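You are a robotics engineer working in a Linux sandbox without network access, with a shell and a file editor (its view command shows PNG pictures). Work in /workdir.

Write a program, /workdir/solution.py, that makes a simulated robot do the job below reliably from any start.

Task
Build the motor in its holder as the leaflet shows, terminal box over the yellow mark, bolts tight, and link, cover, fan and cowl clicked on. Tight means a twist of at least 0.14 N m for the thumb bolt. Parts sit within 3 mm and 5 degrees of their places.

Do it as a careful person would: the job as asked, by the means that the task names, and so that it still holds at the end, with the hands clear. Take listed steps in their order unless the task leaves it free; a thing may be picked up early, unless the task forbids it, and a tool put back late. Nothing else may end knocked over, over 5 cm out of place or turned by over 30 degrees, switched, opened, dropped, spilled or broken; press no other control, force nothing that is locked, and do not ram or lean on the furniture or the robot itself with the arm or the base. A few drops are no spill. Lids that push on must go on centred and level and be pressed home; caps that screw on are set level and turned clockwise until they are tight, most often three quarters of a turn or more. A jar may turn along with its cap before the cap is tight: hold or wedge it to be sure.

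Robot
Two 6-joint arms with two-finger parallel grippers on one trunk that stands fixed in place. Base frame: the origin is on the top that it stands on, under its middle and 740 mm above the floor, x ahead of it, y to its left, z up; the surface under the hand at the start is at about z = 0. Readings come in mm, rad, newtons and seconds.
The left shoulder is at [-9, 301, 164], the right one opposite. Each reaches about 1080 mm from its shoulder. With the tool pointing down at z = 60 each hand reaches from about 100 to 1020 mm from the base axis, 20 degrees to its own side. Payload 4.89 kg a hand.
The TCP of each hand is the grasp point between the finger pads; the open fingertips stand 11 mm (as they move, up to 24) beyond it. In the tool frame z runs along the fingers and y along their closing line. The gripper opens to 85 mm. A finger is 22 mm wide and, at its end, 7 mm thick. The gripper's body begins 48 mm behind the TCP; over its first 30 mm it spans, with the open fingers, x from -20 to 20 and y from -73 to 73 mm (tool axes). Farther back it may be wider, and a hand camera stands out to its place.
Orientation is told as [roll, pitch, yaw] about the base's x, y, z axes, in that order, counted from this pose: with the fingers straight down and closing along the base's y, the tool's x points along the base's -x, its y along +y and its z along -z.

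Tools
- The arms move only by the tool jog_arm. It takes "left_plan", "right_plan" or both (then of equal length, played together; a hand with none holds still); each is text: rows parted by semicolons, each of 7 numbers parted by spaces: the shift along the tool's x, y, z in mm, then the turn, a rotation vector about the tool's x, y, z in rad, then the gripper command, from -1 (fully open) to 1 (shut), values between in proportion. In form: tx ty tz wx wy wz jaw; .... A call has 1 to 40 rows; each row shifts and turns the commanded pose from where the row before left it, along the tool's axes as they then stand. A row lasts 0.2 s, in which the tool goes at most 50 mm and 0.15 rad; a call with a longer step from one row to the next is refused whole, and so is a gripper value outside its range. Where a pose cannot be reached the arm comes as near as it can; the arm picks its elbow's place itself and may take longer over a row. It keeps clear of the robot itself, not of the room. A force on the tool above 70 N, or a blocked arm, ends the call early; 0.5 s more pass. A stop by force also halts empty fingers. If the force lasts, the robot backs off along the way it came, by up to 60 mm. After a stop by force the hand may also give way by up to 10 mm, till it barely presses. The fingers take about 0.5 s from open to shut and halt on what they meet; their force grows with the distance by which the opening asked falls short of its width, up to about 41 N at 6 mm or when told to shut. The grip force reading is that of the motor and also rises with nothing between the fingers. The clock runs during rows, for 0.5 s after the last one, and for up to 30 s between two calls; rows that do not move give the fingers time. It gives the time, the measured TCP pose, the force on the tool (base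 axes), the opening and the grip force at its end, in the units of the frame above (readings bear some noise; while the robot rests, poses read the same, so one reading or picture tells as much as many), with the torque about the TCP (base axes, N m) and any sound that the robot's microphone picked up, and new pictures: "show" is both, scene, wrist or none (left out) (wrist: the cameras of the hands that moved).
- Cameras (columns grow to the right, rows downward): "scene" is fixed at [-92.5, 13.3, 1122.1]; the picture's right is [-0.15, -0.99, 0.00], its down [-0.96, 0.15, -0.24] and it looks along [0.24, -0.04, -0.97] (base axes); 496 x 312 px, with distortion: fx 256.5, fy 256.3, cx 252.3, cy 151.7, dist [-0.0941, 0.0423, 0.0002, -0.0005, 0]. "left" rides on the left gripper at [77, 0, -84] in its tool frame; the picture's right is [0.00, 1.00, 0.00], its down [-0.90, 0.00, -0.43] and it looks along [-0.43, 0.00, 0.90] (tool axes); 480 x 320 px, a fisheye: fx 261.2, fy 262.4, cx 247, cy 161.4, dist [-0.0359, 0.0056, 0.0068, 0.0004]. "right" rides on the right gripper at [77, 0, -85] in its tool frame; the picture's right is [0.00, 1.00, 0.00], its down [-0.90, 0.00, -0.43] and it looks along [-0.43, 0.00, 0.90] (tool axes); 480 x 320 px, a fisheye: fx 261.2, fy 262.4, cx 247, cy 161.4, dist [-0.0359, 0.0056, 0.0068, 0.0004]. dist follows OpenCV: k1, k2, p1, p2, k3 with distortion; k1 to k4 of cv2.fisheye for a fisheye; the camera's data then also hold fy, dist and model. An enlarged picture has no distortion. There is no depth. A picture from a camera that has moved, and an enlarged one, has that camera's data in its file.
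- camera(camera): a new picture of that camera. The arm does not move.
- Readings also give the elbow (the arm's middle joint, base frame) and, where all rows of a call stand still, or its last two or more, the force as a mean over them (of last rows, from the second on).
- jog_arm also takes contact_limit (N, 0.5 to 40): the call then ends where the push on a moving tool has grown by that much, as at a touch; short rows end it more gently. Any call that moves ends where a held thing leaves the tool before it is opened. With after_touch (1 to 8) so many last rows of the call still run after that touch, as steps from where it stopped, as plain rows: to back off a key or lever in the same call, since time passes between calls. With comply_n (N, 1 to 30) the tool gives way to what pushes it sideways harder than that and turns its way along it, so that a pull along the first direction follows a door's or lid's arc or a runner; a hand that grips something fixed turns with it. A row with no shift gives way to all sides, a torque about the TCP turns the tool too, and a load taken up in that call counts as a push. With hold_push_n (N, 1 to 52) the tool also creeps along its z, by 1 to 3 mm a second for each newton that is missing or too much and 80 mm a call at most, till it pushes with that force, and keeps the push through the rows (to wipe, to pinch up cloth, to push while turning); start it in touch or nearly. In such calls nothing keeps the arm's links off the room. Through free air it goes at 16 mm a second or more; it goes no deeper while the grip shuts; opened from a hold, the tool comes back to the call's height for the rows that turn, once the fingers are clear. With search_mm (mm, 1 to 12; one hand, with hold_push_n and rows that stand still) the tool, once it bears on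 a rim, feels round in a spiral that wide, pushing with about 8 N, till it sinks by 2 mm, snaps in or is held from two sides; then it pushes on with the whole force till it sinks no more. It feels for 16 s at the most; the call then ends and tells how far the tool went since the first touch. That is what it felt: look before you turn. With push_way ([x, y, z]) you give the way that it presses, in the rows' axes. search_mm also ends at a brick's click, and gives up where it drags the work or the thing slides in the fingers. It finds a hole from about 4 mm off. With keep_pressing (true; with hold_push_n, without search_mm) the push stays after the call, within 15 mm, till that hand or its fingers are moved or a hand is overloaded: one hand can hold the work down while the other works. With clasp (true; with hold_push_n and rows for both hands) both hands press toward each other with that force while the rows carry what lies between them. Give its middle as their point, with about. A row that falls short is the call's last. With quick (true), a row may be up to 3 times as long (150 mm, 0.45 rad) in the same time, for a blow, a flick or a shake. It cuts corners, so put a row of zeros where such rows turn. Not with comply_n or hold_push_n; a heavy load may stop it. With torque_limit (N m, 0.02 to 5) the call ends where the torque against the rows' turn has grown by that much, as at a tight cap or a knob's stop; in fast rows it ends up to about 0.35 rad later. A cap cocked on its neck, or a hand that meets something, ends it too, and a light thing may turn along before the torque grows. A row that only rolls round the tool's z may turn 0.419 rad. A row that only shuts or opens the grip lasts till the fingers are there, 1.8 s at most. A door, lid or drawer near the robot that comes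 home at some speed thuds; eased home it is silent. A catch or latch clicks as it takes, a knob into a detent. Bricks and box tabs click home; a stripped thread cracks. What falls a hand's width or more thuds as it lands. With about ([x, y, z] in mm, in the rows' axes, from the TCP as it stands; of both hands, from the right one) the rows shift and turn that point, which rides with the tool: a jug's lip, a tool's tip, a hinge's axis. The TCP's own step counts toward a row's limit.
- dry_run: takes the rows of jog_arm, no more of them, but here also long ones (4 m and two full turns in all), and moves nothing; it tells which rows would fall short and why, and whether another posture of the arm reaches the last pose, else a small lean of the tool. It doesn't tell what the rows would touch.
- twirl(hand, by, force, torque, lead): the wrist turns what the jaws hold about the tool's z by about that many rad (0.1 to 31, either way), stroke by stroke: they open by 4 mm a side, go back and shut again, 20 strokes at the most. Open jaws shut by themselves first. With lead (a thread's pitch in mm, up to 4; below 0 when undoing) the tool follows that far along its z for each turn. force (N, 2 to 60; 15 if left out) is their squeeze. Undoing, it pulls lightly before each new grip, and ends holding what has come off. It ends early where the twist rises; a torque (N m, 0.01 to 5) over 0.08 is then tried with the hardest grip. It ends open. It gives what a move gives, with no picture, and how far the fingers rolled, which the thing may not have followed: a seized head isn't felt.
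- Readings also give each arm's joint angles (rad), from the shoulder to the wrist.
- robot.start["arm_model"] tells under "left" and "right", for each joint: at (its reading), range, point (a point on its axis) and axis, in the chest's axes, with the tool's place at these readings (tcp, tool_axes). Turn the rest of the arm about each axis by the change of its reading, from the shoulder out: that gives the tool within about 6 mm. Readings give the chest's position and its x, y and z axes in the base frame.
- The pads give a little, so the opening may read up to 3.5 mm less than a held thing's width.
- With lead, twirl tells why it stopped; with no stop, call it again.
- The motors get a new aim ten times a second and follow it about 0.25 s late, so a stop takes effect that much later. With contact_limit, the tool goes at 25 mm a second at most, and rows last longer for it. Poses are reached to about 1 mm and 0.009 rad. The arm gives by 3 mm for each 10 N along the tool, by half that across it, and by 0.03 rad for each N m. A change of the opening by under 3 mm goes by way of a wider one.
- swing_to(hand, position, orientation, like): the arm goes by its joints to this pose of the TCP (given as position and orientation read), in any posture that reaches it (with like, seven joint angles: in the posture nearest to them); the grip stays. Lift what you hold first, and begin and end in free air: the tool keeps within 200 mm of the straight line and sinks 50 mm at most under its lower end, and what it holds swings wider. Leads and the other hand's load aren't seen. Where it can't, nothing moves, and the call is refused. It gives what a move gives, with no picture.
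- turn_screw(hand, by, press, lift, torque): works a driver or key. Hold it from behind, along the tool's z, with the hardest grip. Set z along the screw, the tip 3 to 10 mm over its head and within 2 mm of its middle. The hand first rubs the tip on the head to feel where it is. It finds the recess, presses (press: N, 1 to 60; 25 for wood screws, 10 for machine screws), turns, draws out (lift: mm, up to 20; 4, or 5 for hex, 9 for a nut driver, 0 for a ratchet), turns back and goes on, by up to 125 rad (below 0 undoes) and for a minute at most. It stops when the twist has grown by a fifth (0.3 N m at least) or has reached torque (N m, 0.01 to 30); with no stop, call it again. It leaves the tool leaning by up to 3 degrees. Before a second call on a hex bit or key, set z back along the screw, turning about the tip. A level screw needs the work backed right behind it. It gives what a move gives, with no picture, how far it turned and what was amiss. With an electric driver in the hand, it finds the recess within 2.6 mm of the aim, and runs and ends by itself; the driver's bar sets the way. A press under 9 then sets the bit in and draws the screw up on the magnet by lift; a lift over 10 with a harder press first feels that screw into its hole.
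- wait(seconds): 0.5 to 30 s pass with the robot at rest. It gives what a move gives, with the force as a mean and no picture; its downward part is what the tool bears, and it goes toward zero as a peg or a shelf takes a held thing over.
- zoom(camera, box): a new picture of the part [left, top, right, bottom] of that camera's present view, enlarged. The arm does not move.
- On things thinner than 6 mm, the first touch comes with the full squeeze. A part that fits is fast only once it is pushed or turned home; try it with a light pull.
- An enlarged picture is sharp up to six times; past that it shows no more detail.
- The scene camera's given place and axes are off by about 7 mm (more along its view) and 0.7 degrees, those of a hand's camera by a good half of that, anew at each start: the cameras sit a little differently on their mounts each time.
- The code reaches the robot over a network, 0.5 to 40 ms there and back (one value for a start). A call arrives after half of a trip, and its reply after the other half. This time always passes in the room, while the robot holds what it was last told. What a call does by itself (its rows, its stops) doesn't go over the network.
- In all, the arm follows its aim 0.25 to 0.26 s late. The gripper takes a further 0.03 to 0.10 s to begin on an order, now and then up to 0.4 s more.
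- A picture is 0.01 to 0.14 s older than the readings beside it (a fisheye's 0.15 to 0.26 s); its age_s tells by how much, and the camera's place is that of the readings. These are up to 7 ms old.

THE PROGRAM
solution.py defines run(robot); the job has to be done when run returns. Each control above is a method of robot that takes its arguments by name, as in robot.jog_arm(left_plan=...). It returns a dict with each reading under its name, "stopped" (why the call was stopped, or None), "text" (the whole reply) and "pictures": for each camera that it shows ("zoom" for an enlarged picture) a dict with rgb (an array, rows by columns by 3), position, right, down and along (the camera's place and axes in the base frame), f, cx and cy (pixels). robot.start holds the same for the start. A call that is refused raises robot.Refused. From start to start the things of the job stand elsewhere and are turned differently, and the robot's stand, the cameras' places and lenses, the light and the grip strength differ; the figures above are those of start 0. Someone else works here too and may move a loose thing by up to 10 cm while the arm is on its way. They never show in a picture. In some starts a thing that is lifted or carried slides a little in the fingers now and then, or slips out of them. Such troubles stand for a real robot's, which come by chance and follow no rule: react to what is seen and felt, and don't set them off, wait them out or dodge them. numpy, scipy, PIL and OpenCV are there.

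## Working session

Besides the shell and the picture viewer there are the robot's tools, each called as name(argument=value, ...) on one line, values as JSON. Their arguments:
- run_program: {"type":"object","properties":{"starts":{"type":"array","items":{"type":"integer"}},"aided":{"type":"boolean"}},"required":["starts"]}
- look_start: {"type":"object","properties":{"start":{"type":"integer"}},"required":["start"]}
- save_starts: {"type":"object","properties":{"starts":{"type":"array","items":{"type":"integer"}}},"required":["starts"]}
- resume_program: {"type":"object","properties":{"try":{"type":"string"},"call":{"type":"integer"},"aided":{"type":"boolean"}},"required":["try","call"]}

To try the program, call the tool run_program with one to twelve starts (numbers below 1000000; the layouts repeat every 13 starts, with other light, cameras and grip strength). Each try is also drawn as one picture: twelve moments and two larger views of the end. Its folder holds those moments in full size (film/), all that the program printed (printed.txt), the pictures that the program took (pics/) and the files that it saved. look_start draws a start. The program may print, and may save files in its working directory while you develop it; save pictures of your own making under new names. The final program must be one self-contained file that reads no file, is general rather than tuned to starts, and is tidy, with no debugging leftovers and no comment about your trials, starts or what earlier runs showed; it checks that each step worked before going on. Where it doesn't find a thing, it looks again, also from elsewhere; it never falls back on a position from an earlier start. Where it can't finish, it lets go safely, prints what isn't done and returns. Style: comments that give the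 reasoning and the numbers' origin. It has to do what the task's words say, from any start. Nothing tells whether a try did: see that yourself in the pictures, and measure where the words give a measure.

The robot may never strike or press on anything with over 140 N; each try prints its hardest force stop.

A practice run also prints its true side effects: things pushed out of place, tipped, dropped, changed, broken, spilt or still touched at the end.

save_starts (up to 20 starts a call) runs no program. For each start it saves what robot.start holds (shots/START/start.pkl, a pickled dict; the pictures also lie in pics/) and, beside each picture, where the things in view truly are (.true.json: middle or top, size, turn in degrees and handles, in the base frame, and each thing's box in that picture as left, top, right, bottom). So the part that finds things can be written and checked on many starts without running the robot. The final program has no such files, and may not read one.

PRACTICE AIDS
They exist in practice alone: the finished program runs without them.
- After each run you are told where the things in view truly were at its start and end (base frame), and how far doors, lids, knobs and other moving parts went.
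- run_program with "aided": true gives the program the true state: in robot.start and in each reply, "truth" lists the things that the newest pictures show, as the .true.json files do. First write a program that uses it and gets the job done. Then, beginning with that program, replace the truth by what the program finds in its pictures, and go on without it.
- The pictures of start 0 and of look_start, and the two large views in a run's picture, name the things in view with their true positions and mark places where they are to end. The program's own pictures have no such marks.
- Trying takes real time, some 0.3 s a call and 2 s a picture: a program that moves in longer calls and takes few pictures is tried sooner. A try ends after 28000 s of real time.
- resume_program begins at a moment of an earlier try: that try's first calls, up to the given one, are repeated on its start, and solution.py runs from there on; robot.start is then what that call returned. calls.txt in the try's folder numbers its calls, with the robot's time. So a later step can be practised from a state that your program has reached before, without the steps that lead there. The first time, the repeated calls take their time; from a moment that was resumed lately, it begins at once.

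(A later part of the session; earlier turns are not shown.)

```bash
cd /workdir && ls && wc -l src/*.py && ls dev tools && cat src/a_head.py src/b_motion.py
```

```text
dev
old
pics
runs
shots
solution.py
src
start0
tmp
tools
   85 src/a_head.py
  229 src/b_motion.py
  406 src/c_vision.py
  201 src/d_parts.py
  264 src/e_bench.py
  595 src/f_job.py
 1780 total
dev:
dbg.py
drop.py
e1.py
e10.py
e11.py
e12.py
e13.py
e2.py
e3.py
e4.py
e5.py
e6.py
e7.py
e7a.py
e7b.py
e8.py
e9.py
flip.py
hooks.py
lib0.py
quiet.py
scatter.py

tools:
brief.sh
common.py
ed.py
fitrep.py
geo.py
ids.py
idt.py
idt2.py
idv.py
ins.py
insp.py
mc.py
mkdrop.py
mkslid.py
mock.py
mont.py
moves.py
o.sh
refit.py
scat.py
seg.sh
show.py
slid2.py
slides.py
slrep.py
surv.py
tr.py
under.py
import collections
import functools
import itertools

import cv2
import numpy as np
from scipy.optimize import least_squares
from scipy.spatial.distance import cdist
from scipy.spatial.transform import Rotation

# ---------------------------------------------------------------------------
# Poses: 4 x 4 matrices in the base frame, mm and rad
# ---------------------------------------------------------------------------

DOWN = np.diag([-1.0, 1.0, -1.0, 1.0])      # the tool's axes at orientation [0, 0, 0]
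DEG = np.pi / 180


def pose(x=0.0, y=0.0, z=0.0, yaw=0.0, pitch=0.0, roll=0.0):
    T = np.eye(4)
    T[:3, :3] = Rotation.from_euler('xyz', [roll, pitch, yaw]).as_matrix()
    T[:3, 3] = x, y, z
    return T


def nudge(v):
    """The pose that shifts by v[:3] and turns by the rotation vector v[3:]."""
    T = np.eye(4)
    T[:3, :3] = Rotation.from_rotvec(v[3:]).as_matrix()
    T[:3, 3] = v[:3]
    return T


def inv(T):
    return np.linalg.inv(T)


def apply(T, points):
    return np.asarray(points, float) @ T[:3, :3].T + T[:3, 3]


def as_vector(T):
    return np.r_[T[:3, 3], Rotation.from_matrix(T[:3, :3]).as_rotvec()]


def wrap(angle, period=2 * np.pi):
    return (angle + period / 2) % period - period / 2


def yaw_of(T):
    return np.arctan2(T[1, 0], T[0, 0])


def tilt_of(T):
    return np.arccos(np.clip(T[2, 2], -1, 1))


def raised(T, dz):
    return pose(z=dz) @ T


def at_height(T, z):
    return raised(T, z - T[2, 3])


def fingerprint(T):
    return (np.round(T, 2) + 0.0).tobytes()      # adding 0.0 turns -0.0 into 0.0


def norm(v):
    return np.linalg.norm(v, axis=-1)


def unit(v):
    return v / (norm(v)[..., None] + 1e-12)


class Trouble(Exception):
    """A step did not work out; the caller may try it again."""


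class Jam(Trouble):
    """A part would not go into its seat."""


# ---------------------------------------------------------------------------
# The arms: kinematics, clearance and moves
# ---------------------------------------------------------------------------

# Link lengths, read from robot.start["arm_model"].
SHOULDER_Z, UPPER_ARM, FOREARM, WRIST, HAND = 164.0, 425.0, 392.0, 100.0, 242.0
SHOULDER_SIDE, HAND_SIDE = 138.0, 134.0      # offsets from the plane of the forearm
STIFFNESS = 2.7                              # N for each mm that the tool is told to go too far

# The robot is modelled by balls (x, y, z, radius), sized so that they touch within about 10 mm
# of where dry_run refuses. These are the camera mast between the arms: foot, bracket and pole.
MAST = np.array([[0, 0, 5, 51], [0, 0, 28, 51], [-3, 0, 77, 38], [-35, 0, 77, 38], [-67, 0, 77, 38]]
                + [[-5 - 0.235 * h, 0, 130 + h, 16] for h in range(0, 600, 20)], float)


def tip_reach(opening):
    """How far the fingertips stand beyond the TCP: they swing on 57 mm links."""
    return np.sqrt(57.0 ** 2 - (opening / 2 - 5.4) ** 2) - 32.6


def hand_balls(opening):
    """The hand and its camera in the tool frame."""
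    half, tip = opening / 2, tip_reach(opening)
    balls = [[0, 0, -80, 40], [0, 0, -115, 45], [0, 0, -150, 45], [0, 0, -185, 45],
             [0, 0, -220, 45], [0, 0, -255, 45], [80, 0, -98, 22], [52, 0, -112, 22]]
    for s in (-1, 1):
        balls += [[x, s * (half + 3.5), tip - z, 4] for x in (-7, 0, 7) for z in (3.5, 10, 17)]
        balls += [[0, s * (half + 8), tip - 30, 11], [0, s * (half + 14), tip - 52, 17],
                  [0, s * (42 + half / 4), -61, 21]]
    return np.array(balls, float)


def gap(balls, others):
    """The least distance between two sets of balls."""
    return (cdist(balls[:, :3], others[:, :3]) - balls[:, 3:] - others[:, 3]).min()


def moved_balls(T, balls):
    return np.column_stack([apply(T, balls[:, :3]), balls[:, 3]])


def ball_chain(a, b, radius, count):
    return np.append(a, radius) + np.outer(np.arange(count) / (count - 1), np.append(b - a, 0))


class Arm:
    """One arm. It keeps track of the commanded pose (aim), from which jog_arm's rows count."""

    def __init__(self, robot, side, readings):
        self.robot, self.side, self.readings = robot, side, readings
        self.sign = 1 if side == 'left' else -1
        self.base = np.array([60.0, 420.0 * self.sign, SHOULDER_Z])
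        self.aim = self.measured()
        self.opening = 85.0         # as commanded
        self.mount = MOUNT          # the camera's pose in the tool frame, until it is calibrated
        self.heard = ''

    # Readings

    def read(self, name):
        return np.array(self.readings[self.side + '_' + name], float)

    def measured(self):
        roll, pitch, yaw = self.read('orientation')
        return pose(*self.read('position'), yaw, pitch, roll) @ DOWN

    def width(self):
        return float(self.read('grip_width'))

    def call(self, tool, **arguments):
        reply = getattr(self.robot, tool)(**arguments)
        self.readings.update(reply)
        self.heard += str(reply.get('heard', ''))
        return reply

    # Geometry

    def posture(self, T):
        """For a tool pose, elbow up: the arm's heading, its last joint's angle (twist), the
        wrist's distance from the shoulder (span) and the links' balls. None if out of reach."""
        along = T[:3, 2]
        knuckle = T[:3, 3] - HAND * along
        dx, dy = (knuckle - self.base)[:2]
        reach = np.hypot(dx, dy)
        if reach < HAND_SIDE + 10:
            return None
        heading = np.arctan2(dy, dx) + self.sign * np.arcsin(HAND_SIDE / reach)
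        out = np.array([np.cos(heading), np.sin(heading), 0])
        side = self.sign * np.array([out[1], -out[0], 0])
        link = unit(self.sign * np.cross(side, along))
        wrist = knuckle - WRIST * link - HAND_SIDE * side
        r, z = (wrist - self.base) @ out, wrist[2] - SHOULDER_Z
        span = np.hypot(r, z)
        if not 100 < span < UPPER_ARM + FOREARM - 10:
            return None
        lift = np.arctan2(z, r) + np.arccos(
            (UPPER_ARM ** 2 + span ** 2 - FOREARM ** 2) / (2 * UPPER_ARM * span))
        elbow = self.base + UPPER_ARM * (np.cos(lift) * out + [0, 0, np.sin(lift)])
        offset = SHOULDER_SIDE * side
        upper = np.vstack([[*self.base[:2], 16, 105], ball_chain(self.base * [1, 1, 0], self.base, 76, 5),
                           ball_chain(self.base, self.base + 1.1 * offset, 80, 5),
                           ball_chain(self.base + offset, elbow + offset, 45, 12)])
        lower = np.vstack([ball_chain(elbow + offset, elbow, 50, 4), ball_chain(elbow, wrist, 43, 12),
                           ball_chain(wrist, knuckle - WRIST * link, 36, 6),
                           ball_chain(knuckle - (WRIST + 28) * link, knuckle, 39, 6)])
        twist = np.arctan2(np.cross(link, T[:3, 0]) @ along, -link @ T[:3, 0])
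        return dict(heading=heading, twist=twist, span=span, upper=upper, lower=lower)

    def balls(self, T):
        p = self.posture(T)
        return np.vstack([p['upper'], p['lower'], moved_balls(T, hand_balls(85))])

    def outer_balls(self, T, hand):
        """The hand and the links from the elbow on."""
        p = self.posture(T)
        return np.vstack([moved_balls(T, hand)] + ([p['lower']] if p else []))

    def clearance(self, T, hand, around):
        """The room (mm) that arm and hand have at a tool pose, from the arm itself and from the
        balls around. Its limits count too: dry_run stops the span at 153 mm, and the last joint
        ends at 175 degrees."""
        p = self.posture(T)
        if p is None or abs(p['heading']) > 165 * DEG:
            return -100.0
        hand = moved_balls(T, hand)
        return min(p['span'] - 153, 2 * (168 - abs(p['twist']) / DEG),
                   gap(hand, p['upper']), gap(np.vstack([hand, p['lower']]), around))

    def coordinates(self, T):
        """x, y, z, yaw, pitch, roll, with the yaw counted as the last joint has to go."""
        roll, pitch, yaw = Rotation.from_matrix((T @ DOWN)[:3, :3]).as_euler('xyz')
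        p = self.posture(T)
        middle = p['heading'] + p['twist'] if p else 0.0
        return np.r_[T[:3, 3], middle + wrap(yaw - middle), pitch, roll]

    def path(self, targets, step=45.0, turn=0.14, start=None):
        """The poses of the rows that lead from the aim through the targets in straight lines."""
        poses, a = [], self.coordinates(self.aim if start is None else start)
        for b in map(self.coordinates, targets):
            n = int(np.ceil(max(norm((b - a)[:3]) / step, np.abs(b - a)[3:].sum() / turn) - 1e-6))
            poses += [pose(*(a + (b - a) * i / n)) @ DOWN for i in range(1, n + 1)]
            a = b
        return poses or [targets[-1]]

    def polar(self, heading, reach, z):
        """Tool down, last joint in its middle; the heading counts outward from straight ahead."""
        return pose(*self.base[:2], z, self.sign * heading) @ pose(reach, -self.sign * HAND_SIDE) @ DOWN

    def parking_way(self):
        """Up, then round the base toward the mast: that turns the shoulder, which stands out
        sideways, to the back and leaves the table about this arm's foot to the other arm."""
        return [self.polar(-heading * DEG, 300 - heading, 620) for heading in (50, 67, 84, 100)]

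    # Moves

    def plan(self, poses):
        jaw = np.clip(1 - self.opening / 42.5, -1, 1)
        rows = [np.r_[as_vector(inv(a) @ b), jaw] for a, b in zip([self.aim] + poses, poses)]
        return {self.side + '_plan': ';'.join(' '.join('%.5f' % v for v in row) for row in rows)}

    def can_go(self, targets):
        try:
            reply = self.robot.dry_run(**self.plan(self.path(targets, 400, 0.7)))
        except self.robot.Refused:
            return False
        return 'fall short' not in reply['text']

    def follow(self, poses, **options):
        """Jog through the poses. Gives why it stopped, or None; after a stop or a push the
        commanded pose is where the tool got to."""
        for i in range(0, len(poses), 40):
            rows = poses[i:i + 40]
            reply = self.call('jog_arm', **self.plan(rows), **options)
            stop = reply['stopped'] or ('out of reach' if 'out of reach' in reply['text'] else None)
            self.aim = self.measured() if stop or 'hold_push_n' in options else rows[-1]
            if stop:
                return stop
        return None

    def move(self, *targets, step=45.0):
        """Go through free air. The arm misses by more after a long last row, so that is split up.
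        Where the robot itself is in the way, the hand goes back as it came, lest it be trapped."""
        poses = [self.aim] + self.path(targets, step)
        stop = self.follow(poses[1:-1] + self.path(poses[-1:], 15, start=poses[-2]) + poses[-1:])
        misses = [norm(as_vector(inv(T) @ self.measured()) * [1, 1, 1, 80, 80, 80]) for T in poses]
        if misses[-1] > (4 if stop else 15):
            self.aim = self.measured()
            if stop == 'out of reach':
                self.follow(self.path(poses[np.argmin(misses)::-1], step))
            raise Trouble(stop or 'the %s arm did not get there' % self.side)

    def settle(self, T):
        """Go to T exactly. Part of the error stays from move to move and part is drawn anew at
        each approach (0.6 mm), so only 70 % of it is corrected at a time."""
        self.move(T, step=15)
        for _ in range(4):
            error = as_vector(inv(T) @ self.measured())
            if norm(error[:2]) < 0.7 and abs(error[2]) < 1.2 and norm(error[3:]) < 0.01:
                break
            self.aim = T @ nudge(0.7 * error)
            self.move(raised(T, 2), T)

    def lower(self, z, step=1.6):
        """Sink to the height z, by default at 8 mm/s, where a touch on steel stays gentle.
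        True if it touched; the commanded pose then stays on its line."""
        T = at_height(self.aim, z)
        touched = self.follow(self.path([T], step), contact_limit=6) is not None
        if touched:
            self.aim = at_height(T, self.measured()[2, 3])
        return touched

    def press(self, force):
        """Push down with about this force and ease off again."""
        self.follow(self.path([raised(self.aim, -force / STIFFNESS)], 1.3))
        self.follow([at_height(self.aim, self.measured()[2, 3])])

    def feel_in(self, force):
        """Let the held part, which bears on a rim, feel for its hole."""
        self.follow([self.aim] * 3, hold_push_n=force, search_mm=4, push_way=(-self.aim[2, :3]).tolist())

    def set_opening(self, opening):
        self.opening = opening
        self.follow([self.aim])

    def holds(self, width):
        """The pads give, so the opening reads up to 3.5 mm less than what they hold."""
        return self.opening < width and width - 3.5 < self.width() < width + 1.5
```

```bash
cd /workdir && cat src/c_vision.py
```

```text
# ---------------------------------------------------------------------------
# Pictures, and fitting the edges of a known shape to them
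# ---------------------------------------------------------------------------

# The hand camera in the tool frame as its data give it; the true mount is calibrated.
MOUNT = np.array([[0, -0.90278, -0.43010, 77.0], [1, 0, 0, 0],
                  [0, -0.43010, 0.90278, -84.6], [0, 0, 0, 1]])


def tone(colours):
    """The root of the colours, so that edges in dark and in bright places count alike."""
    return 16 * np.sqrt(colours + 4)


def edge_tensor(image):
    gy, gx = np.gradient(tone(image), axis=(0, 1))
    return np.dstack([(gx * gx).sum(2), 2 * (gx * gy).sum(2), (gy * gy).sum(2)])


def edginess(tensor, nx, ny):
    """Near 1 where an edge is well over the grain and within some 15 degrees of this normal."""
    across = tensor @ np.float32([nx * nx, nx * ny, ny * ny])
    return across / (across + 12 * (tensor[..., 0] + tensor[..., 2] - across) + 9)


def likeness(colours, paint):
    """How well colours fit a paint, from 0 to 1. Ratios stand up to the cameras' exposure."""
    r, g, b = np.moveaxis(colours, -1, 0) + 4
    tint = np.maximum(r, b) / np.minimum(r, b)
    measure, none, full = {'red': (r / g, 1.15, 1.4), 'blue': (b / r, 1.2, 1.6),
                           'yellow': (np.minimum(r, g) / b, 1.25, 1.5),
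                           'grey': (tint, 1.7, 1.45), 'black': (g * tint, 130, 90)}[paint]
    return np.clip((measure - none) / (full - none), 0, 1)


class View:
    """An enlarged picture of a hand camera. The tool's place comes from the readings, its axes
    from the camera's data, which tell them ten times finer."""

    def __init__(self, picture, position, mount, opening):
        self.picture, self.mount, self.opening = picture, mount, opening
        self.image = cv2.GaussianBlur(np.asarray(picture['rgb'], np.float32), (0, 0), 0.8)
        axes = np.eye(4)
        axes[:3, :3] = np.transpose([picture[k] for k in ('right', 'down', 'along')])
        self.tool = nudge(np.r_[position, as_vector(axes @ inv(MOUNT))[3:]])
        self.tensor = edge_tensor(cv2.GaussianBlur(self.image, (0, 0), 1.0))
        self.brightness = np.median(self.image)
        self.earlier = None     # the first view from the same place, if it is kept

    @property
    def camera(self):
        return self.tool @ self.mount

    def pixels(self, points):
        """Where points, given in the camera's frame, lie in the picture."""
        p = self.picture
        return points[..., :2] / np.maximum(points[..., 2:], 1.0) * p['f'] + [p['cx'], p['cy']]

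    def project(self, points):
        return self.pixels(apply(inv(self.camera), points))

    def inside(self, uv, margin=2):
        rows, columns = self.image.shape[:2]
        return np.all((uv > margin) & (uv < [columns - 1 - margin, rows - 1 - margin]), axis=-1)

    def colours(self, uv):
        """Bilinear samples of the picture."""
        rows, columns = self.image.shape[:2]
        uv = np.clip(uv, 0, [columns - 1.001, rows - 1.001])
        i, j = uv[..., 1].astype(int), uv[..., 0].astype(int)
        a, b = (uv[..., 1] - i)[..., None], (uv[..., 0] - j)[..., None]
        im = self.image
        return ((1 - a) * ((1 - b) * im[i, j] + b * im[i, j + 1])
                + a * ((1 - b) * im[i + 1, j] + b * im[i + 1, j + 1]))

    def unhidden(self, points):
        """Which points, given in the base frame, the hand itself does not hide."""
        half, tip = self.opening / 2, tip_reach(self.opening)
        hand = [box(0, 0, 42, 80, -90, -46)]
        for s in (-1, 1):
            hand += [box(0, s * (half + 3.5), 24, 9, tip - 40, tip + 1),
                     box(0, s * (half + 9), 20, 14, tip - 45, tip - 14),
                     box(0, s * (half + 17), 38, 36, tip - 80, tip - 37)]
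        return ~hidden(hand, apply(inv(self.tool), points), self.mount[:3, 3])


SQUARE = np.array([(-1, -1), (1, -1), (1, 1), (-1, 1)]) / 2


def box(x, y, length, width, z0, z1):
    return 'box', np.array([x - length / 2, y - width / 2, z0]), np.array([x + length / 2, y + width / 2, z1])


def drum(x, y, radius, z0, z1):
    return ('drum',) + box(x, y, 2 * radius, 2 * radius, z0, z1)[1:]


def corners(kind, low, high):
    """Points round the two ends of a solid."""
    ring = arc(1, 0, count=16)[:, :2] if kind == 'drum' else list(itertools.product((-1, 0, 1), repeat=2))
    return np.array([(low + high) / 2 + (high - low) / 2 * [x, y, z] for x, y in ring for z in (-1, 1)])


def hidden(solids, points, eye):
    """Which points have one of the solids between them and the eye. Drums count as open at the
    top for what sits inside them."""
    ray = unit(eye - points) + 1e-9
    covered = np.zeros(len(points), bool)
    for kind, low, high in solids:
        low, high = low + 0.15, high - 0.15      # a solid does not hide its own edges
        t0, t1 = (low - points) / ray, (high - points) / ray
        enter, leave = np.minimum(t0, t1).max(1), np.maximum(t0, t1).min(1)
        if kind == 'drum':
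            offset, level = (points - (low + high) / 2)[:, :2], (ray[:, :2] ** 2).sum(1)
            middle = -(offset * ray[:, :2]).sum(1) / level
            chord = middle ** 2 - ((offset ** 2).sum(1) - ((high - low)[0] / 2) ** 2) / level
            half = np.sqrt(np.maximum(chord, 0))
            enter, leave = np.maximum(enter, middle - half), np.minimum(leave, middle + half)
            leave[(enter < 0) & (leave == t1[:, 2])] = 0
        covered |= leave > np.maximum(enter, 0)
    return covered


def arc(radius, z, x=0.0, y=0.0, start=0.0, end=360.0, count=48):
    """Edge samples along a level circle: each is a point and the stretch of edge it stands for."""
    step = (end - start) * DEG / count
    a = start * DEG + step * (np.arange(count) + 0.5)
    c, s = radius * np.cos(a), radius * np.sin(a)
    return np.c_[x + c, y + s, z + 0 * a, -s * step, c * step, 0 * a]


def line(a, b, count=8):
    a, b = np.array(a, float), np.array(b, float)
    return np.c_[a + np.linspace(0.12, 0.88, count)[:, None] * (b - a), np.tile((b - a) / count, (count, 1))]


def rectangle(x, y, length, width, z, count=8):
    ends = SQUARE * [length, width] + [x, y]
    return np.vstack([line((*ends[k - 1], z), (*ends[k], z), count) for k in range(4)])


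class Shape:
    """What a thing looks like: its sharp edges, those that show only from beneath, the solids that
    it fills, the drums whose flanks show, and for each paint, the main one first, some spots of it.
    It repeats after period degrees (0: it is round)."""

    def __init__(self, period, paints, edges, solids, flanks=(), beneath=()):
        self.period, self.paints = period, {paint: spots[:, :3] for paint, spots in paints.items()}
        self.edges, self.solids, self.flanks = np.vstack([*beneath, *edges]), list(solids), list(flanks)
        self.beneath = slice(sum(map(len, beneath)))
        self.corners = np.vstack([corners(*solid) for solid in solids])
        self.radius, self.height = norm(self.corners[:, :2]).max(), self.edges[:, 2].max()
        self.middle, self.extent = np.array([0, 0, self.height / 2]), norm(self.corners).max()

    def top(self, T):
        return apply(T, np.r_[self.corners, self.edges[:, :3]])[:, 2].max()

    def bottom(self, T):
        return -self.top(DOWN @ T)

    def resting(self, R):
        """The thing turned by R, on the table with its middle over the origin."""
        return pose(*-apply(R, self.middle)[:2], -self.bottom(R)) @ R

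    def turnings(self, T, step):
        """T turned about the vertical through the middle, to each yaw that looks different."""
        pivot = pose(*apply(T, self.middle))
        period = 360 if tilt_of(T) > 20 * DEG else self.period
        return [pivot @ pose(yaw=yaw * DEG) @ inv(pivot) @ T
                for yaw in range(-period // 2, period // 2 or 1, step)]

    def tiltings(self, T, angle):
        """T tilted about the middle by so many degrees, in each of twelve directions."""
        pivots = [pose(*apply(T, self.middle), yaw * DEG) for yaw in range(0, 360, 30)]
        return [pivot @ pose(pitch=angle * DEG) @ inv(pivot) @ T for pivot in pivots]

    def lookalikes(self, T):
        """T, and the quarter and half turns from it that leave the thing's outline much the same."""
        size = np.r_[np.ptp(self.corners[:, :2], axis=0), self.height]
        turns = Rotation.create_group('O') if self.period else Rotation.create_group('C2', 'X')
        return [T @ pose(*self.middle) @ nudge(np.r_[0, 0, 0, turn.as_rotvec()]) @ pose(*-self.middle)
                for turn in turns if np.abs(np.abs(turn.apply(size)) - size).max() < 6.5]

    def room(self, T, balls):
        """The least distance between the balls and the thing at T."""
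        points, least = apply(inv(T), balls[:, :3]), np.inf
        for kind, low, high in self.solids:
            outside = np.maximum(low - points, points - high)
            if kind == 'drum':
                outside[:, 0] = norm((points - (low + high) / 2)[:, :2]) - (high - low)[0] / 2
                outside[:, 1] = 0
            least = min(least, (norm(np.maximum(outside, 0)) - balls[:, 3]).min())
        return least

    def waists(self, T):
        """Where fingers can close on the thing as it lies at T, as (frame, width): the frame is level,
        its y runs across and its origin is at the widest place. That has to be well within the 22 mm
        pads, and no narrower at a slight turn, or the thing would swivel as they close."""
        ends = apply(T, self.corners)
        points = np.linspace(ends[::2], ends[1::2], 16).reshape(-1, 3)
        ahead = T[:2, 2] if abs(T[2, 2]) < 0.94 else T[:2, 0]
        middle = pose(*apply(T, self.middle), np.arctan2(ahead[1], ahead[0]))

        def strip(frame, half):
            local = apply(inv(frame), points)
            return local[np.abs(local[:, 0]) < half]

        for yaw, x in itertools.product(range(0, 360, 30), range(-49, 50, 7)):
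            frame = middle @ pose(yaw=yaw * DEG) @ pose(x)
            if len(strip(frame, 5)):
                _, y, z = strip(frame, 7).T
                width, aside = np.ptp(y), (y.max() + y.min()) / 2
                left, wider, right = (np.ptp(strip(frame @ pose(yaw=turn), 15)[:, 1]) for turn in (-0.15, 0, 0.15))
                if width < 70 and wider < width + 1 and min(left, right) > width - 0.5:
                    yield frame @ pose(0, aside, z[np.abs(y - aside) > width / 2 - 0.2].max()), width

    def painted(self, views, T):
        """How well the pictures show the thing's paints at T, from 0 to 1."""
        return np.mean([likeness(view.colours(view.project(apply(T, spots))), paint).mean()
                        for view in views for paint, spots in self.paints.items()])

    def hides(self, T, points, view):
        return hidden(self.solids, apply(inv(T), points), apply(inv(T), view.camera[:3, 3]))

    def samples(self, eye):
        found = [self.edges]
        for _, low, high in self.flanks:
            middle, radius = (low + high)[:2] / 2, (high[0] - low[0]) / 2
            to_eye = eye[:2] - middle
            spread = np.arccos(min(radius / (norm(to_eye) + 1e-9), 1.0))
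            for a in np.arctan2(to_eye[1], to_eye[0]) + np.array([-spread, spread]):
                at = middle + radius * np.array([np.cos(a), np.sin(a)])
                found.append(line((*at, low[2]), (*at, high[2]), max(10, int(high[2] - low[2]) // 3)))
        return np.vstack(found)

    def facing(self, samples, eye):
        """Which samples the thing itself does not hide."""
        shows = ~hidden(self.solids, samples[:, :3], eye)
        shows[self.beneath] = unit(eye - samples[self.beneath, :3])[:, 2] < -0.15
        return shows

    def showing(self, view, T, others):
        """The share of the edges on its near side that are in the picture and not hidden."""
        eye = apply(inv(T), view.camera[:3, 3])
        return self.drawn(view, T, others)[2].sum() / max(self.facing(self.samples(eye), eye).sum(), 1)

    def evidence(self, view, T, others):
        """The length (mm) of the edges that the picture confirms, less what chance would give."""
        uv, normal, shows = self.drawn(view, T, others)
        eye = apply(inv(T), view.camera[:3, 3])
        s = self.samples(eye)[shows]
        offset, weight = nearest_edges(view, uv[shows], normal[shows], 2.5)
        return norm(np.cross(s[:, 3:], unit(eye - s[:, :3]))) @ (weight * np.exp(-(offset / 1.8) ** 2) - 0.35)

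    def drawn(self, view, T, others=None):
        """Pixels and normals of the edge samples with the thing at T, and which of them show
        (worked out only if the other things, pairs of shape and pose, are given)."""
        to_camera = inv(view.camera) @ T
        eye = inv(to_camera)[:3, 3]
        s = self.samples(eye)
        uv = view.pixels(apply(to_camera, s[:, :3]))
        if others is None:
            return uv, None, None
        tangent = unit(view.pixels(apply(to_camera, s[:, :3] + 0.1 * s[:, 3:])) - uv)
        points = apply(T, s[:, :3])
        shows = view.inside(uv) & self.facing(s, eye) & view.unhidden(points)
        for shape, at in others:
            shows &= ~shape.hides(at, points, view)
        return uv, tangent[:, ::-1] * [1, -1], shows


def edge_profiles(view, uv, normal, reach):
    """Edge strength along each normal, every half pixel."""
    steps = np.arange(-np.ceil(reach) - 1.5, np.ceil(reach) + 1.75, 0.5)
    grid = uv[:, None] + steps[:, None] * normal[:, None]
    along = normal[:, None, ::-1] * [1, -1]
    profile = tone(sum(view.colours(grid + k * along) for k in (-1.5, 0, 1.5)) / 3)
    return steps[1:-1], norm(profile[:, 2:] - profile[:, :-2])


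def nearest_edges(view, uv, normal, reach):
    """For each sample the offset (pixels) of the likeliest edge within reach, and its weight."""
    steps, g = edge_profiles(view, uv, normal, reach)
    before, at, after, steps = g[:, :-2], g[:, 1:-1], g[:, 2:], steps[1:-1]
    weight = at ** 2 / (at ** 2 + 4.0 ** 2)      # the grain of a plain surface gives about 1
    merit = ((at >= before) & (at > after)) * np.sqrt(at) * weight * np.exp(-(steps / reach) ** 2)
    best = np.arange(len(uv)), merit.argmax(1)
    curve = np.minimum(before[best] - 2 * at[best] + after[best], -1e-6)
    offset = steps[best[1]] + np.clip(0.25 * (before[best] - after[best]) / curve, -0.5, 0.5)
    return offset, weight[best] * (merit[best] > 0)


def fit_edges(views, draw, spread, reaches, start=None):
    """Gauss-Newton on parameters x, with a prior of this spread about zero, so that the edges
    of draw(x, view, full) meet those of the pictures. Gives x and the share of edges met."""
    spread = np.array(spread, float)
    x = np.zeros(len(spread)) if start is None else np.array(start, float)
    for reach in reaches:
        matches = []
        for view in views:
            uv, normal, shows = draw(x, view, True)
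            offset, weight = nearest_edges(view, uv[shows], normal[shows], reach)
            slopes = [((draw(x + step, view, False)[0] - uv) * normal).sum(1)[shows] / 1e-3
                      for step in np.diag(spread) * 1e-3]
            matches.append(np.c_[offset, weight, np.transpose(slopes)])
        matches = np.vstack(matches)
        offset, weight, J = matches[:, 0], matches[:, 1], matches[:, 2:]
        change = np.zeros(len(x))
        for scale in (reach, reach / 2, reach / 4, reach / 4):
            # The samples of an edge err together, so all of them count as four measurements.
            w = 4 / max(len(weight), 20) * weight / (1 + ((offset - J @ change) / scale) ** 2) ** 2
            change = np.linalg.solve((J.T * w) @ J + np.eye(len(x)), (J.T * w) @ offset - x / spread)
        x = x + change * spread
    met = weight * (np.abs(offset - J @ change) < 1.2)
    return x, met.sum() / max(len(met), 20 * len(views))


def likely_shifts(view, uv, normal, reach):
    """Slide the drawn edges over the picture by up to reach pixels: the best (score, shift)s."""
    r = int(reach)
    tensor = np.pad(view.tensor, ((r, r), (r, r), (0, 0)))
    total = np.zeros((2 * r + 1, 2 * r + 1), np.float32)
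    for (j, i), (nx, ny) in zip(np.round(uv).astype(int), normal):
        total += edginess(tensor[i:i + 2 * r + 1, j:j + 2 * r + 1], nx, ny)
    rows, columns = np.nonzero(total == cv2.dilate(total, np.ones((7, 7))))
    best = np.argsort(-total[rows, columns])[:2]
    return [(total[i, j] / max(len(uv), 20), np.array([j - r, i - r]))
            for i, j in zip(rows[best], columns[best])]


def locate(views, shape, guesses, reach, spread, others=()):
    """The pose that fits the pictures best, within reach (mm) of one of the guesses, and the share
    of its edges met. spread: how far x, y, z and the turns about them may change, in base axes."""
    spread = np.maximum(spread, 1e-5)

    def varied(T, x):
        pivot = pose(*apply(T, shape.middle))
        return pivot @ nudge(x) @ inv(pivot) @ T

    starts = []
    for T in guesses:
        at, slopes, shifts = apply(T, shape.edges[:, :3].mean(0)), [], []
        for view in views:
            uv, normal, shows = shape.drawn(view, T, others)
            slopes.append((view.project(at + np.eye(3)) - view.project(at)).T)
            pixels = min(reach * norm(slopes[-1]).max() + 2, 100)
            shifts.append(likely_shifts(view, uv[shows], normal[shows], pixels))
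        to_move = spread[:3, None] * np.linalg.pinv(np.vstack(slopes) * spread[:3], 0.01)
        for choice in itertools.product(*shifts):
            shift = np.concatenate([shift for _, shift in choice])
            left_over = norm(np.vstack(slopes) @ to_move @ shift - shift)
            starts.append((sum(score for score, _ in choice) - left_over / 100, pose(*to_move @ shift) @ T))
    fits = []
    for _, T in sorted(starts, key=lambda s: -s[0])[:4]:
        def draw(x, v, full):
            return shape.drawn(v, varied(T, x), others if full else None)
        x, share = fit_edges(views, draw, spread, (8, 6, 4, 3, 2.5))
        fits.append((varied(T, x), share))
    return max(fits, key=lambda fit: fit[1] + 0.3 * shape.painted(views, fit[0]))


def candidates(view, middle, radius, shape, rest, cell=1.25):
    """The likeliest (score, pose)s of a shape that rests like this within radius of middle.
    The picture is redrawn as plans of the table at several heights. In such a plan a level edge
    has its true shape wherever it lies, so the shape can be slid over the whole of it."""
    steps = np.arange(-radius, radius, cell)
    grid = np.dstack(np.meshgrid(middle[0] + steps, middle[1] + steps))
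    n, border = len(steps), 100

    @functools.cache
    def plan(z):
        uv = view.project(np.dstack([grid, np.full((n, n), z)]))
        image = cv2.remap(view.image, np.float32(uv), None, cv2.INTER_LINEAR)
        seen = np.float32(view.inside(uv, 3))
        return image, edge_tensor(image) * seen[..., None], seen

    @functools.cache
    def layer(z, what):
        """The evidence at a height for a paint, or for an edge with its normal at this angle."""
        image, tensor, seen = plan(z)
        if isinstance(what, str):
            return np.pad(likeness(image, what) * seen, border)
        edges = edginess(tensor, np.cos(what * DEG), np.sin(what * DEG))
        return np.pad(edges - 0.7 * cv2.blur(edges, (15, 15)), border)      # clutter counts for less

    def mean(points, whats):
        cells = np.round(points[:, :2] / cell).astype(int) + border
        return sum(layer(3 * round(z / 3), what)[i:i + n, j:j + n]
                   for (j, i), z, what in zip(cells, points[:, 2], whats)) / len(points)

    eye = apply(inv(rest), [0, 0, 1e4])
    samples = shape.samples(eye)
    level = samples[shape.facing(samples, eye) & (np.abs(unit(samples[:, 3:]) @ rest[2, :3]) < 0.55)]
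    paint, spots = next(iter(shape.paints.items()))
    poses, scores = shape.turnings(rest, 10), []
    for T in poses:
        tangents = level[:, 3:] @ T[:2, :3].T
        normals = np.degrees(np.arctan2(tangents[:, 0], -tangents[:, 1]))
        edges = mean(apply(T, level[:, :3]), np.round(normals / 15) % 12 * 15)
        scores.append(edges * (mean(apply(T, spots), itertools.repeat(paint)) + 0.1))
    best, which = np.max(scores, axis=0), np.argmax(scores, axis=0)
    peaks = np.argwhere((best == cv2.dilate(best, np.ones((21, 21)))) & (best > 0.05))
    peaks = sorted(map(tuple, peaks), key=lambda peak: -best[peak])[:8]
    return [(best[peak], pose(*grid[peak]) @ poses[which[peak]]) for peak in peaks]
```

```bash
cd /workdir && cat src/d_parts.py
```

```text
# ---------------------------------------------------------------------------
# The kit. Sizes are measured in enlarged pictures. Each part's frame has its origin under its
# middle, z up, x along the ears and the terminal box (or the yellow mark) toward -y.
# ---------------------------------------------------------------------------

BOLT_X, SOCKET_Y = 40.0, -41.2


def eared_edges(z, hole):
    """The outline of a 56 mm disc with its two drilled ears."""
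    edges = [arc(28, z, 0, 0, 20, 160, 20), arc(28, z, 0, 0, 200, 340, 20)]
    for s in (-1, 1):
        edges += [arc(8, z, s * BOLT_X, 0, -90 * s, 180 - 90 * s, 10), arc(hole, z, s * BOLT_X, count=12)]
        edges += [line((s * 28, y, z), (s * BOLT_X, y, z), 5) for y in (-8, 8)]
    return edges


def eared_solids(z):
    return [drum(0, 0, 28, 0, z), box(0, 0, 2 * BOLT_X, 16, 0, z),
            drum(-BOLT_X, 0, 8, 0, z), drum(BOLT_X, 0, 8, 0, z)]


def turned(paints, edges, *steps, beneath=()):
    """A round part from its edges and its steps (radius, z0, z1)."""
    solids = [drum(0, 0, *step) for step in steps]
    return Shape(0, paints, edges, solids, solids, beneath)


def prism_edges(ends, z0, z1):
    return ([line((*ends[k - 1], z), (*ends[k], z), 10) for k in range(len(ends)) for z in (z0, z1)]
            + [line((*end, z0), (*end, z1), 6) for end in ends])


def block_edges(length, width, z0, z1):
    return prism_edges(SQUARE * [length, width], z0, z1)


def rack(length, width, height):
    return Shape(180, {}, block_edges(length, width, 0, height), [box(0, 0, length, width, 0, height)])


PINS = [drum(i * 40.1, j * 12.6, 4, 7, 54) for i in (-1, 1) for j in (-1, 1)]
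HOLDER = Shape(360, {'yellow': rectangle(0, -49.1, 54, 12, 7.5, 4)},
               [rectangle(0, -49.1, 60.3, 18.25, 7.5, 16), rectangle(0, -4.15, 139.8, 108.6, 7.2),
                arc(30.1, 37.4), arc(19.3, 36.4)],
               [drum(0, 0, 30.1, 0, 36.4), box(0, -4.15, 139.8, 108.6, 0, 7.2)] + PINS, PINS)
BLOCK = rack(150, 50, 34)       # the rotor and the bolts stand in this
PLATE = rack(150, 60, 5)        # the bearings and the sleeve lie on this
# The leaflet, y running up the sheet from its lower edge: its border, the lines between the lower
# panels, and the dark last panel. The solid takes in its stand and a margin.
LEAFLET = Shape(360, {'grey': line((-200, 4, 0), (200, 4, 0))},
                [line((-270, y, 0), (270, y, 0), 30) for y in (0, 89, 176)]
                + [line((x, -15, 0), (x, 190, 0), 10) for x in (-210, -122, -41, 41, 122, 210)]
                + [rectangle(161, 40, 74, 56, 0, 6)], [box(0, 162, 436, 340, -12, 0)])
DRIVE_SHIELD = Shape(180, {'blue': arc(25.7, 14, count=16)},
                     eared_edges(13.1, 3.05) + [arc(23.3, 16.3), arc(21.0, 16.3), arc(17.5, 18),
                                                arc(14.25, 18), arc(5.73, 12.4, count=24)],
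                     eared_solids(12.4), beneath=eared_edges(4.9, 3.1) + [arc(18, 0), arc(5.65, 0, count=24)])
BEARING = turned({'red': arc(9.1, 8, count=16)},
                 [arc(13, 7.4), arc(11.1, 8), arc(7.2, 8), arc(5.35, 7.4, count=24)], (13, 0, 7.4))
STATOR = Shape(360, {'yellow': np.r_[arc(26.2, 40, count=12), line((-4, -48.8, 25), (4, -48.8, 25), 4)]},
               eared_edges(40, 3.6) + [arc(24.5, 40), rectangle(0, SOCKET_Y, 25, 19, 25),
                                       rectangle(0, -48.8, 10.1, 2.75, 25, 4)],
               eared_solids(40) + [box(0, SOCKET_Y, 25, 19, 10, 25), box(0, SOCKET_Y, 30, 24, 10, 18)],
               beneath=eared_edges(0, 3.6) + [arc(24.5, 0), rectangle(0, SOCKET_Y, 30, 24, 10, 16)])
LINK = Shape(360, {'red': np.vstack([line((x, -5, 15), (x, 2, 15), 4) for x in (-8, 8)]),
                   'yellow': line((-4, -6.5, 19), (4, -6.5, 19), 4), 'black': line((-6, 0, 2), (6, 0, 2), 4)},
             block_edges(21.7, 15.9, 6, 19.7) + [rectangle(0, -6, 10.1, 3.8, 20.1)]
             + [line((x, -8.1, 6), (x, -8.1, 20)) for x in (-5.05, 5.05)]
             + prism_edges([(-7.3, -5), (7.3, -5), (9.5, 5), (-9.5, 5)], 0.7, 6.3),
             [box(0, 0, 21.7, 15.9, 6, 19.7), box(0, 0, 14.6, 10, 0.7, 6)])
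# The seam under the cover's top tells which way up it lies.
COVER = Shape(180, {'black': rectangle(0, 0, 20, 12, 17, 4)},
              block_edges(29.9, 24, 0, 24.5) + [rectangle(0, 0, 29.9, 24, 22.4, 10)],
              [box(0, 0, 29.9, 24, 0, 24.5)], beneath=[rectangle(0, 0, 26, 20, 0, 10)])
# Little but the step near its top tells the rotor's ends apart, so that edge counts eight times.
ROTOR = turned({'grey': arc(11, 58, count=16)},
               [arc(3, 108, count=20), arc(4, 107, count=16), arc(5, 92.6, count=32) * [1, 1, 1, 8, 8, 8],
                arc(15.9, 63), arc(15.9, 45), arc(7, 42, count=32), arc(4.96, 1, count=16), arc(4, 0, count=20)],
               (3.95, 92.6, 107), (4.96, 63, 92.6), (15.9, 45, 63), (4.96, 1, 42))
SLEEVE = turned({'yellow': arc(6.7, 8, count=16)}, [arc(8, 10), arc(5.9, 10), arc(8, 0, count=24)], (8, 0, 10),
                beneath=[arc(5.9, 0)])
REAR_SHIELD = Shape(180, {'grey': arc(14, 20, count=16)},
                    eared_edges(19.9, 3.4) + [arc(25.1, 25), arc(22.3, 25.8), arc(5.7, 20.2, count=24)],
                    eared_solids(19.9) + [drum(0, 0, 25, 20, 25)],
                    beneath=eared_edges(10.7, 3.5)[2:] + [arc(28, 4.3), arc(23.2, 0), arc(20.75, 0),
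                                                          arc(17.5, 7.1), arc(14.35, 7.1)])
BOLT = turned({'black': arc(5, 72, count=12)}, [arc(9.6, 77), arc(9.75, 65.1), arc(6, 61, count=24)],
              (9.85, 65.1, 77), (2.9, 0, 61))
FAN = Shape(0, {'grey': arc(6, 18, count=12)}, [arc(7.5, 18), arc(4.25, 18, count=32), arc(21.5, 2)],
            [drum(0, 0, 7.5, 0, 18), drum(0, 0, 21.5, 0, 2)], [drum(0, 0, 7.5, 10, 18)],
            beneath=[arc(21.5, 0), arc(4.25, 0, count=24)])
COWL = turned({'blue': np.r_[arc(24.8, 22, count=12), arc(4, 22, count=4)]},
              [arc(27.95, 25), arc(9, 25, count=24), arc(21.65, 25), arc(27.95, 0)], (27.95, 0, 25),
              beneath=[arc(26, 0), arc(9, 23, count=24)])


# How a part may be held. widths: what the fingers hold at each turn of the hand on the part
# (degrees); tips: the height on the part to which the fingertips come.
Hold = collections.namedtuple('Hold', 'widths tips')
# One such grip. tool: the tool's pose in the part's frame.
Grip = collections.namedtuple('Grip', 'tool width turn cost')


class Part:
    """One step of the leaflet.

    floor: the height at which the part is laid out; seat: its place in the holder's frame;
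    host: the part that guides it; entry: how far above the seat the fit begins;
    top, under: how it can be held from above and, when it lies overturned, from beneath;
    drop: how far it slides on by itself, since the fingers cannot follow it to its seat;
    click: it has to click home; topples: pitch and roll (degrees) at which it may lie after a fall."""

    def __init__(self, name, shape, floor, seat, host, entry, top, topples, under=None, drop=0, click=False):
        self.name, self.shape, self.floor = name, shape, floor
        self.seat, self.host, self.entry = pose(*seat), host, entry
        self.top, self.topples, self.under, self.drop, self.click = top, topples, under, drop, click
        self.place = None           # where it was last seen
        self.leads = []             # if that is in doubt: where to look for it
        self.dead_ends = []         # points where it was looked for in vain
        self.tried = []             # (arm, turn) of the grips tried on it
        self.goes = 0
        self.play = None            # once fitted: the move from its ideal seat to where it sits

    def rests(self, disturbed):
        """The poses in which it may be resting with its middle over the origin."""
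        return [pose(z=self.floor)] + [self.shape.resting(pose(pitch=pitch * DEG, roll=roll * DEG))
                                       for pitch, roll in self.topples if disturbed]

    def misled(self, T):
        return sum(norm(apply(T, self.shape.middle) - point) < 30 for point in self.dead_ends)

    def overturned(self):
        return self.under is not None and tilt_of(self.place) > 125 * DEG

    def proper_grips(self, leans=(0, 12, -12, 24, -24, 45, -45)):
        """The grips that fix the part's pose in the hand. The hand leans about the fingers' closing
        line, which lowers one corner of the 22 mm wide tips. To make up for that it grips higher,
        except on a part with a long guide, which can be let go earlier."""
        widths, height = self.under if self.overturned() else self.top
        for lean, (turn, width) in itertools.product(leans, widths.items()):
            tips = pose(0, 0, height, turn * DEG, lean * DEG)
            if not self.overturned():
                tips = raised(tips, 11 * abs(np.sin(lean * DEG)) * (self.entry < 40)) @ DOWN
            yield Grip(tips @ pose(z=-tip_reach(width)), width, turn, 5 * abs(lean))

    def rough_grips(self):
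        """Any grips that will shift the part from where it lies; best upright, deep and in its middle."""
        grips, middle = [], apply(self.place, self.shape.middle)
        for frame, width in self.shape.waists(self.place):
            for lean, depth in itertools.product((0, 20, -20, 40, -40), (7, 3.5)):
                if frame[2, 3] > depth + 11 * abs(np.sin(lean * DEG)):
                    tool = raised(frame, -depth) @ pose(pitch=lean * DEG) @ DOWN @ pose(z=-tip_reach(width))
                    cost = 2 * abs(lean) + 2 * norm(frame[:2, 3] - middle[:2]) + 10 * (7 - depth)
                    grips.append(Grip(inv(self.place) @ tool, width, round(yaw_of(frame) / DEG, -1), cost))
        return sorted(grips, key=lambda grip: grip.cost)

    def balls(self):
        """The part as small balls in its own frame."""
        return np.c_[self.shape.corners, np.ones(len(self.shape.corners))]


def leaflet_steps():
    def all_round(width, tips):
        return Hold(dict.fromkeys(range(0, 360, 30), width), tips)

    def square(width, length, tips):
        return Hold({0: width, 90: length, 180: width, 270: length}, tips)

    def between_ears(tips, turns=(0, 30, 150, 180, 210, 330)):
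        return Hold(dict.fromkeys(turns, 56), tips)

    aslant = 45, 135, 225, 315      # leaves room for a second hand, gripping across the first
    flat, side, back = [(0, 0)], [(90, 0)], [(180, 0)]
    sides = [(90, 0), (0, 90), (-90, 0), (0, -90)]
    drive = Part('drive shield', DRIVE_SHIELD, 0, (0, 0, 34), None, 22, between_ears(4.5), back,
                 between_ears(12, aslant))
    stator = Part('stator', STATOR, 0, (0, 0, 48), drive, 7, between_ears(27.5), back, between_ears(9, aslant))
    rotor = Part('rotor', ROTOR, 4, (0, 0, 14), stator, 48, all_round(10, 75), side)
    rear = Part('rear shield', REAR_SHIELD, 0, (0, 0, 85), stator, 38, between_ears(7), back,
                between_ears(15, aslant))
    return [drive,
            Part('first bearing', BEARING, 13, (0, 0, 48), drive, 5, all_round(26, 0.5), flat, drop=3.5),
            stator,
            Part('link', LINK, 0, (0, SOCKET_Y, 67), stator, 6, square(16, 22, 9), sides + back,
                 square(16, 22, 12.5), click=True),
            Part('cover', COVER, 0, (0, SOCKET_Y, 66), stator, 21, square(24, 30, 6), sides[:2] + back,
                 square(24, 30, 15), click=True),
            rotor,
            # The sleeve's plinth is as wide as the sleeve: a lower grip would lift the rack with it.
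            Part('sleeve', SLEEVE, 13, (0, 0, 78), rotor, 45, all_round(16, 2), flat + side, drop=4),
            Part('second bearing', BEARING, 13, (0, 0, 88), rotor, 35, all_round(26, -2), flat, drop=2),
            rear,
            Part('first bolt', BOLT, 4, (-BOLT_X, 0, 47), rear, 59, all_round(20, 64), [(84, 0)]),
            Part('second bolt', BOLT, 4, (BOLT_X, 0, 47), rear, 59, all_round(20, 64), [(84, 0)]),
            Part('fan', FAN, 0, (0, 0, 106), rear, 17, all_round(15, 10.5), back + [(150, 0)],
                 all_round(43, 8), click=True),
            Part('cowl', COWL, 0, (0, 0, 104.5), rear, 22, all_round(56, 6), side + back,
                 all_round(56, 16), click=True)]
```

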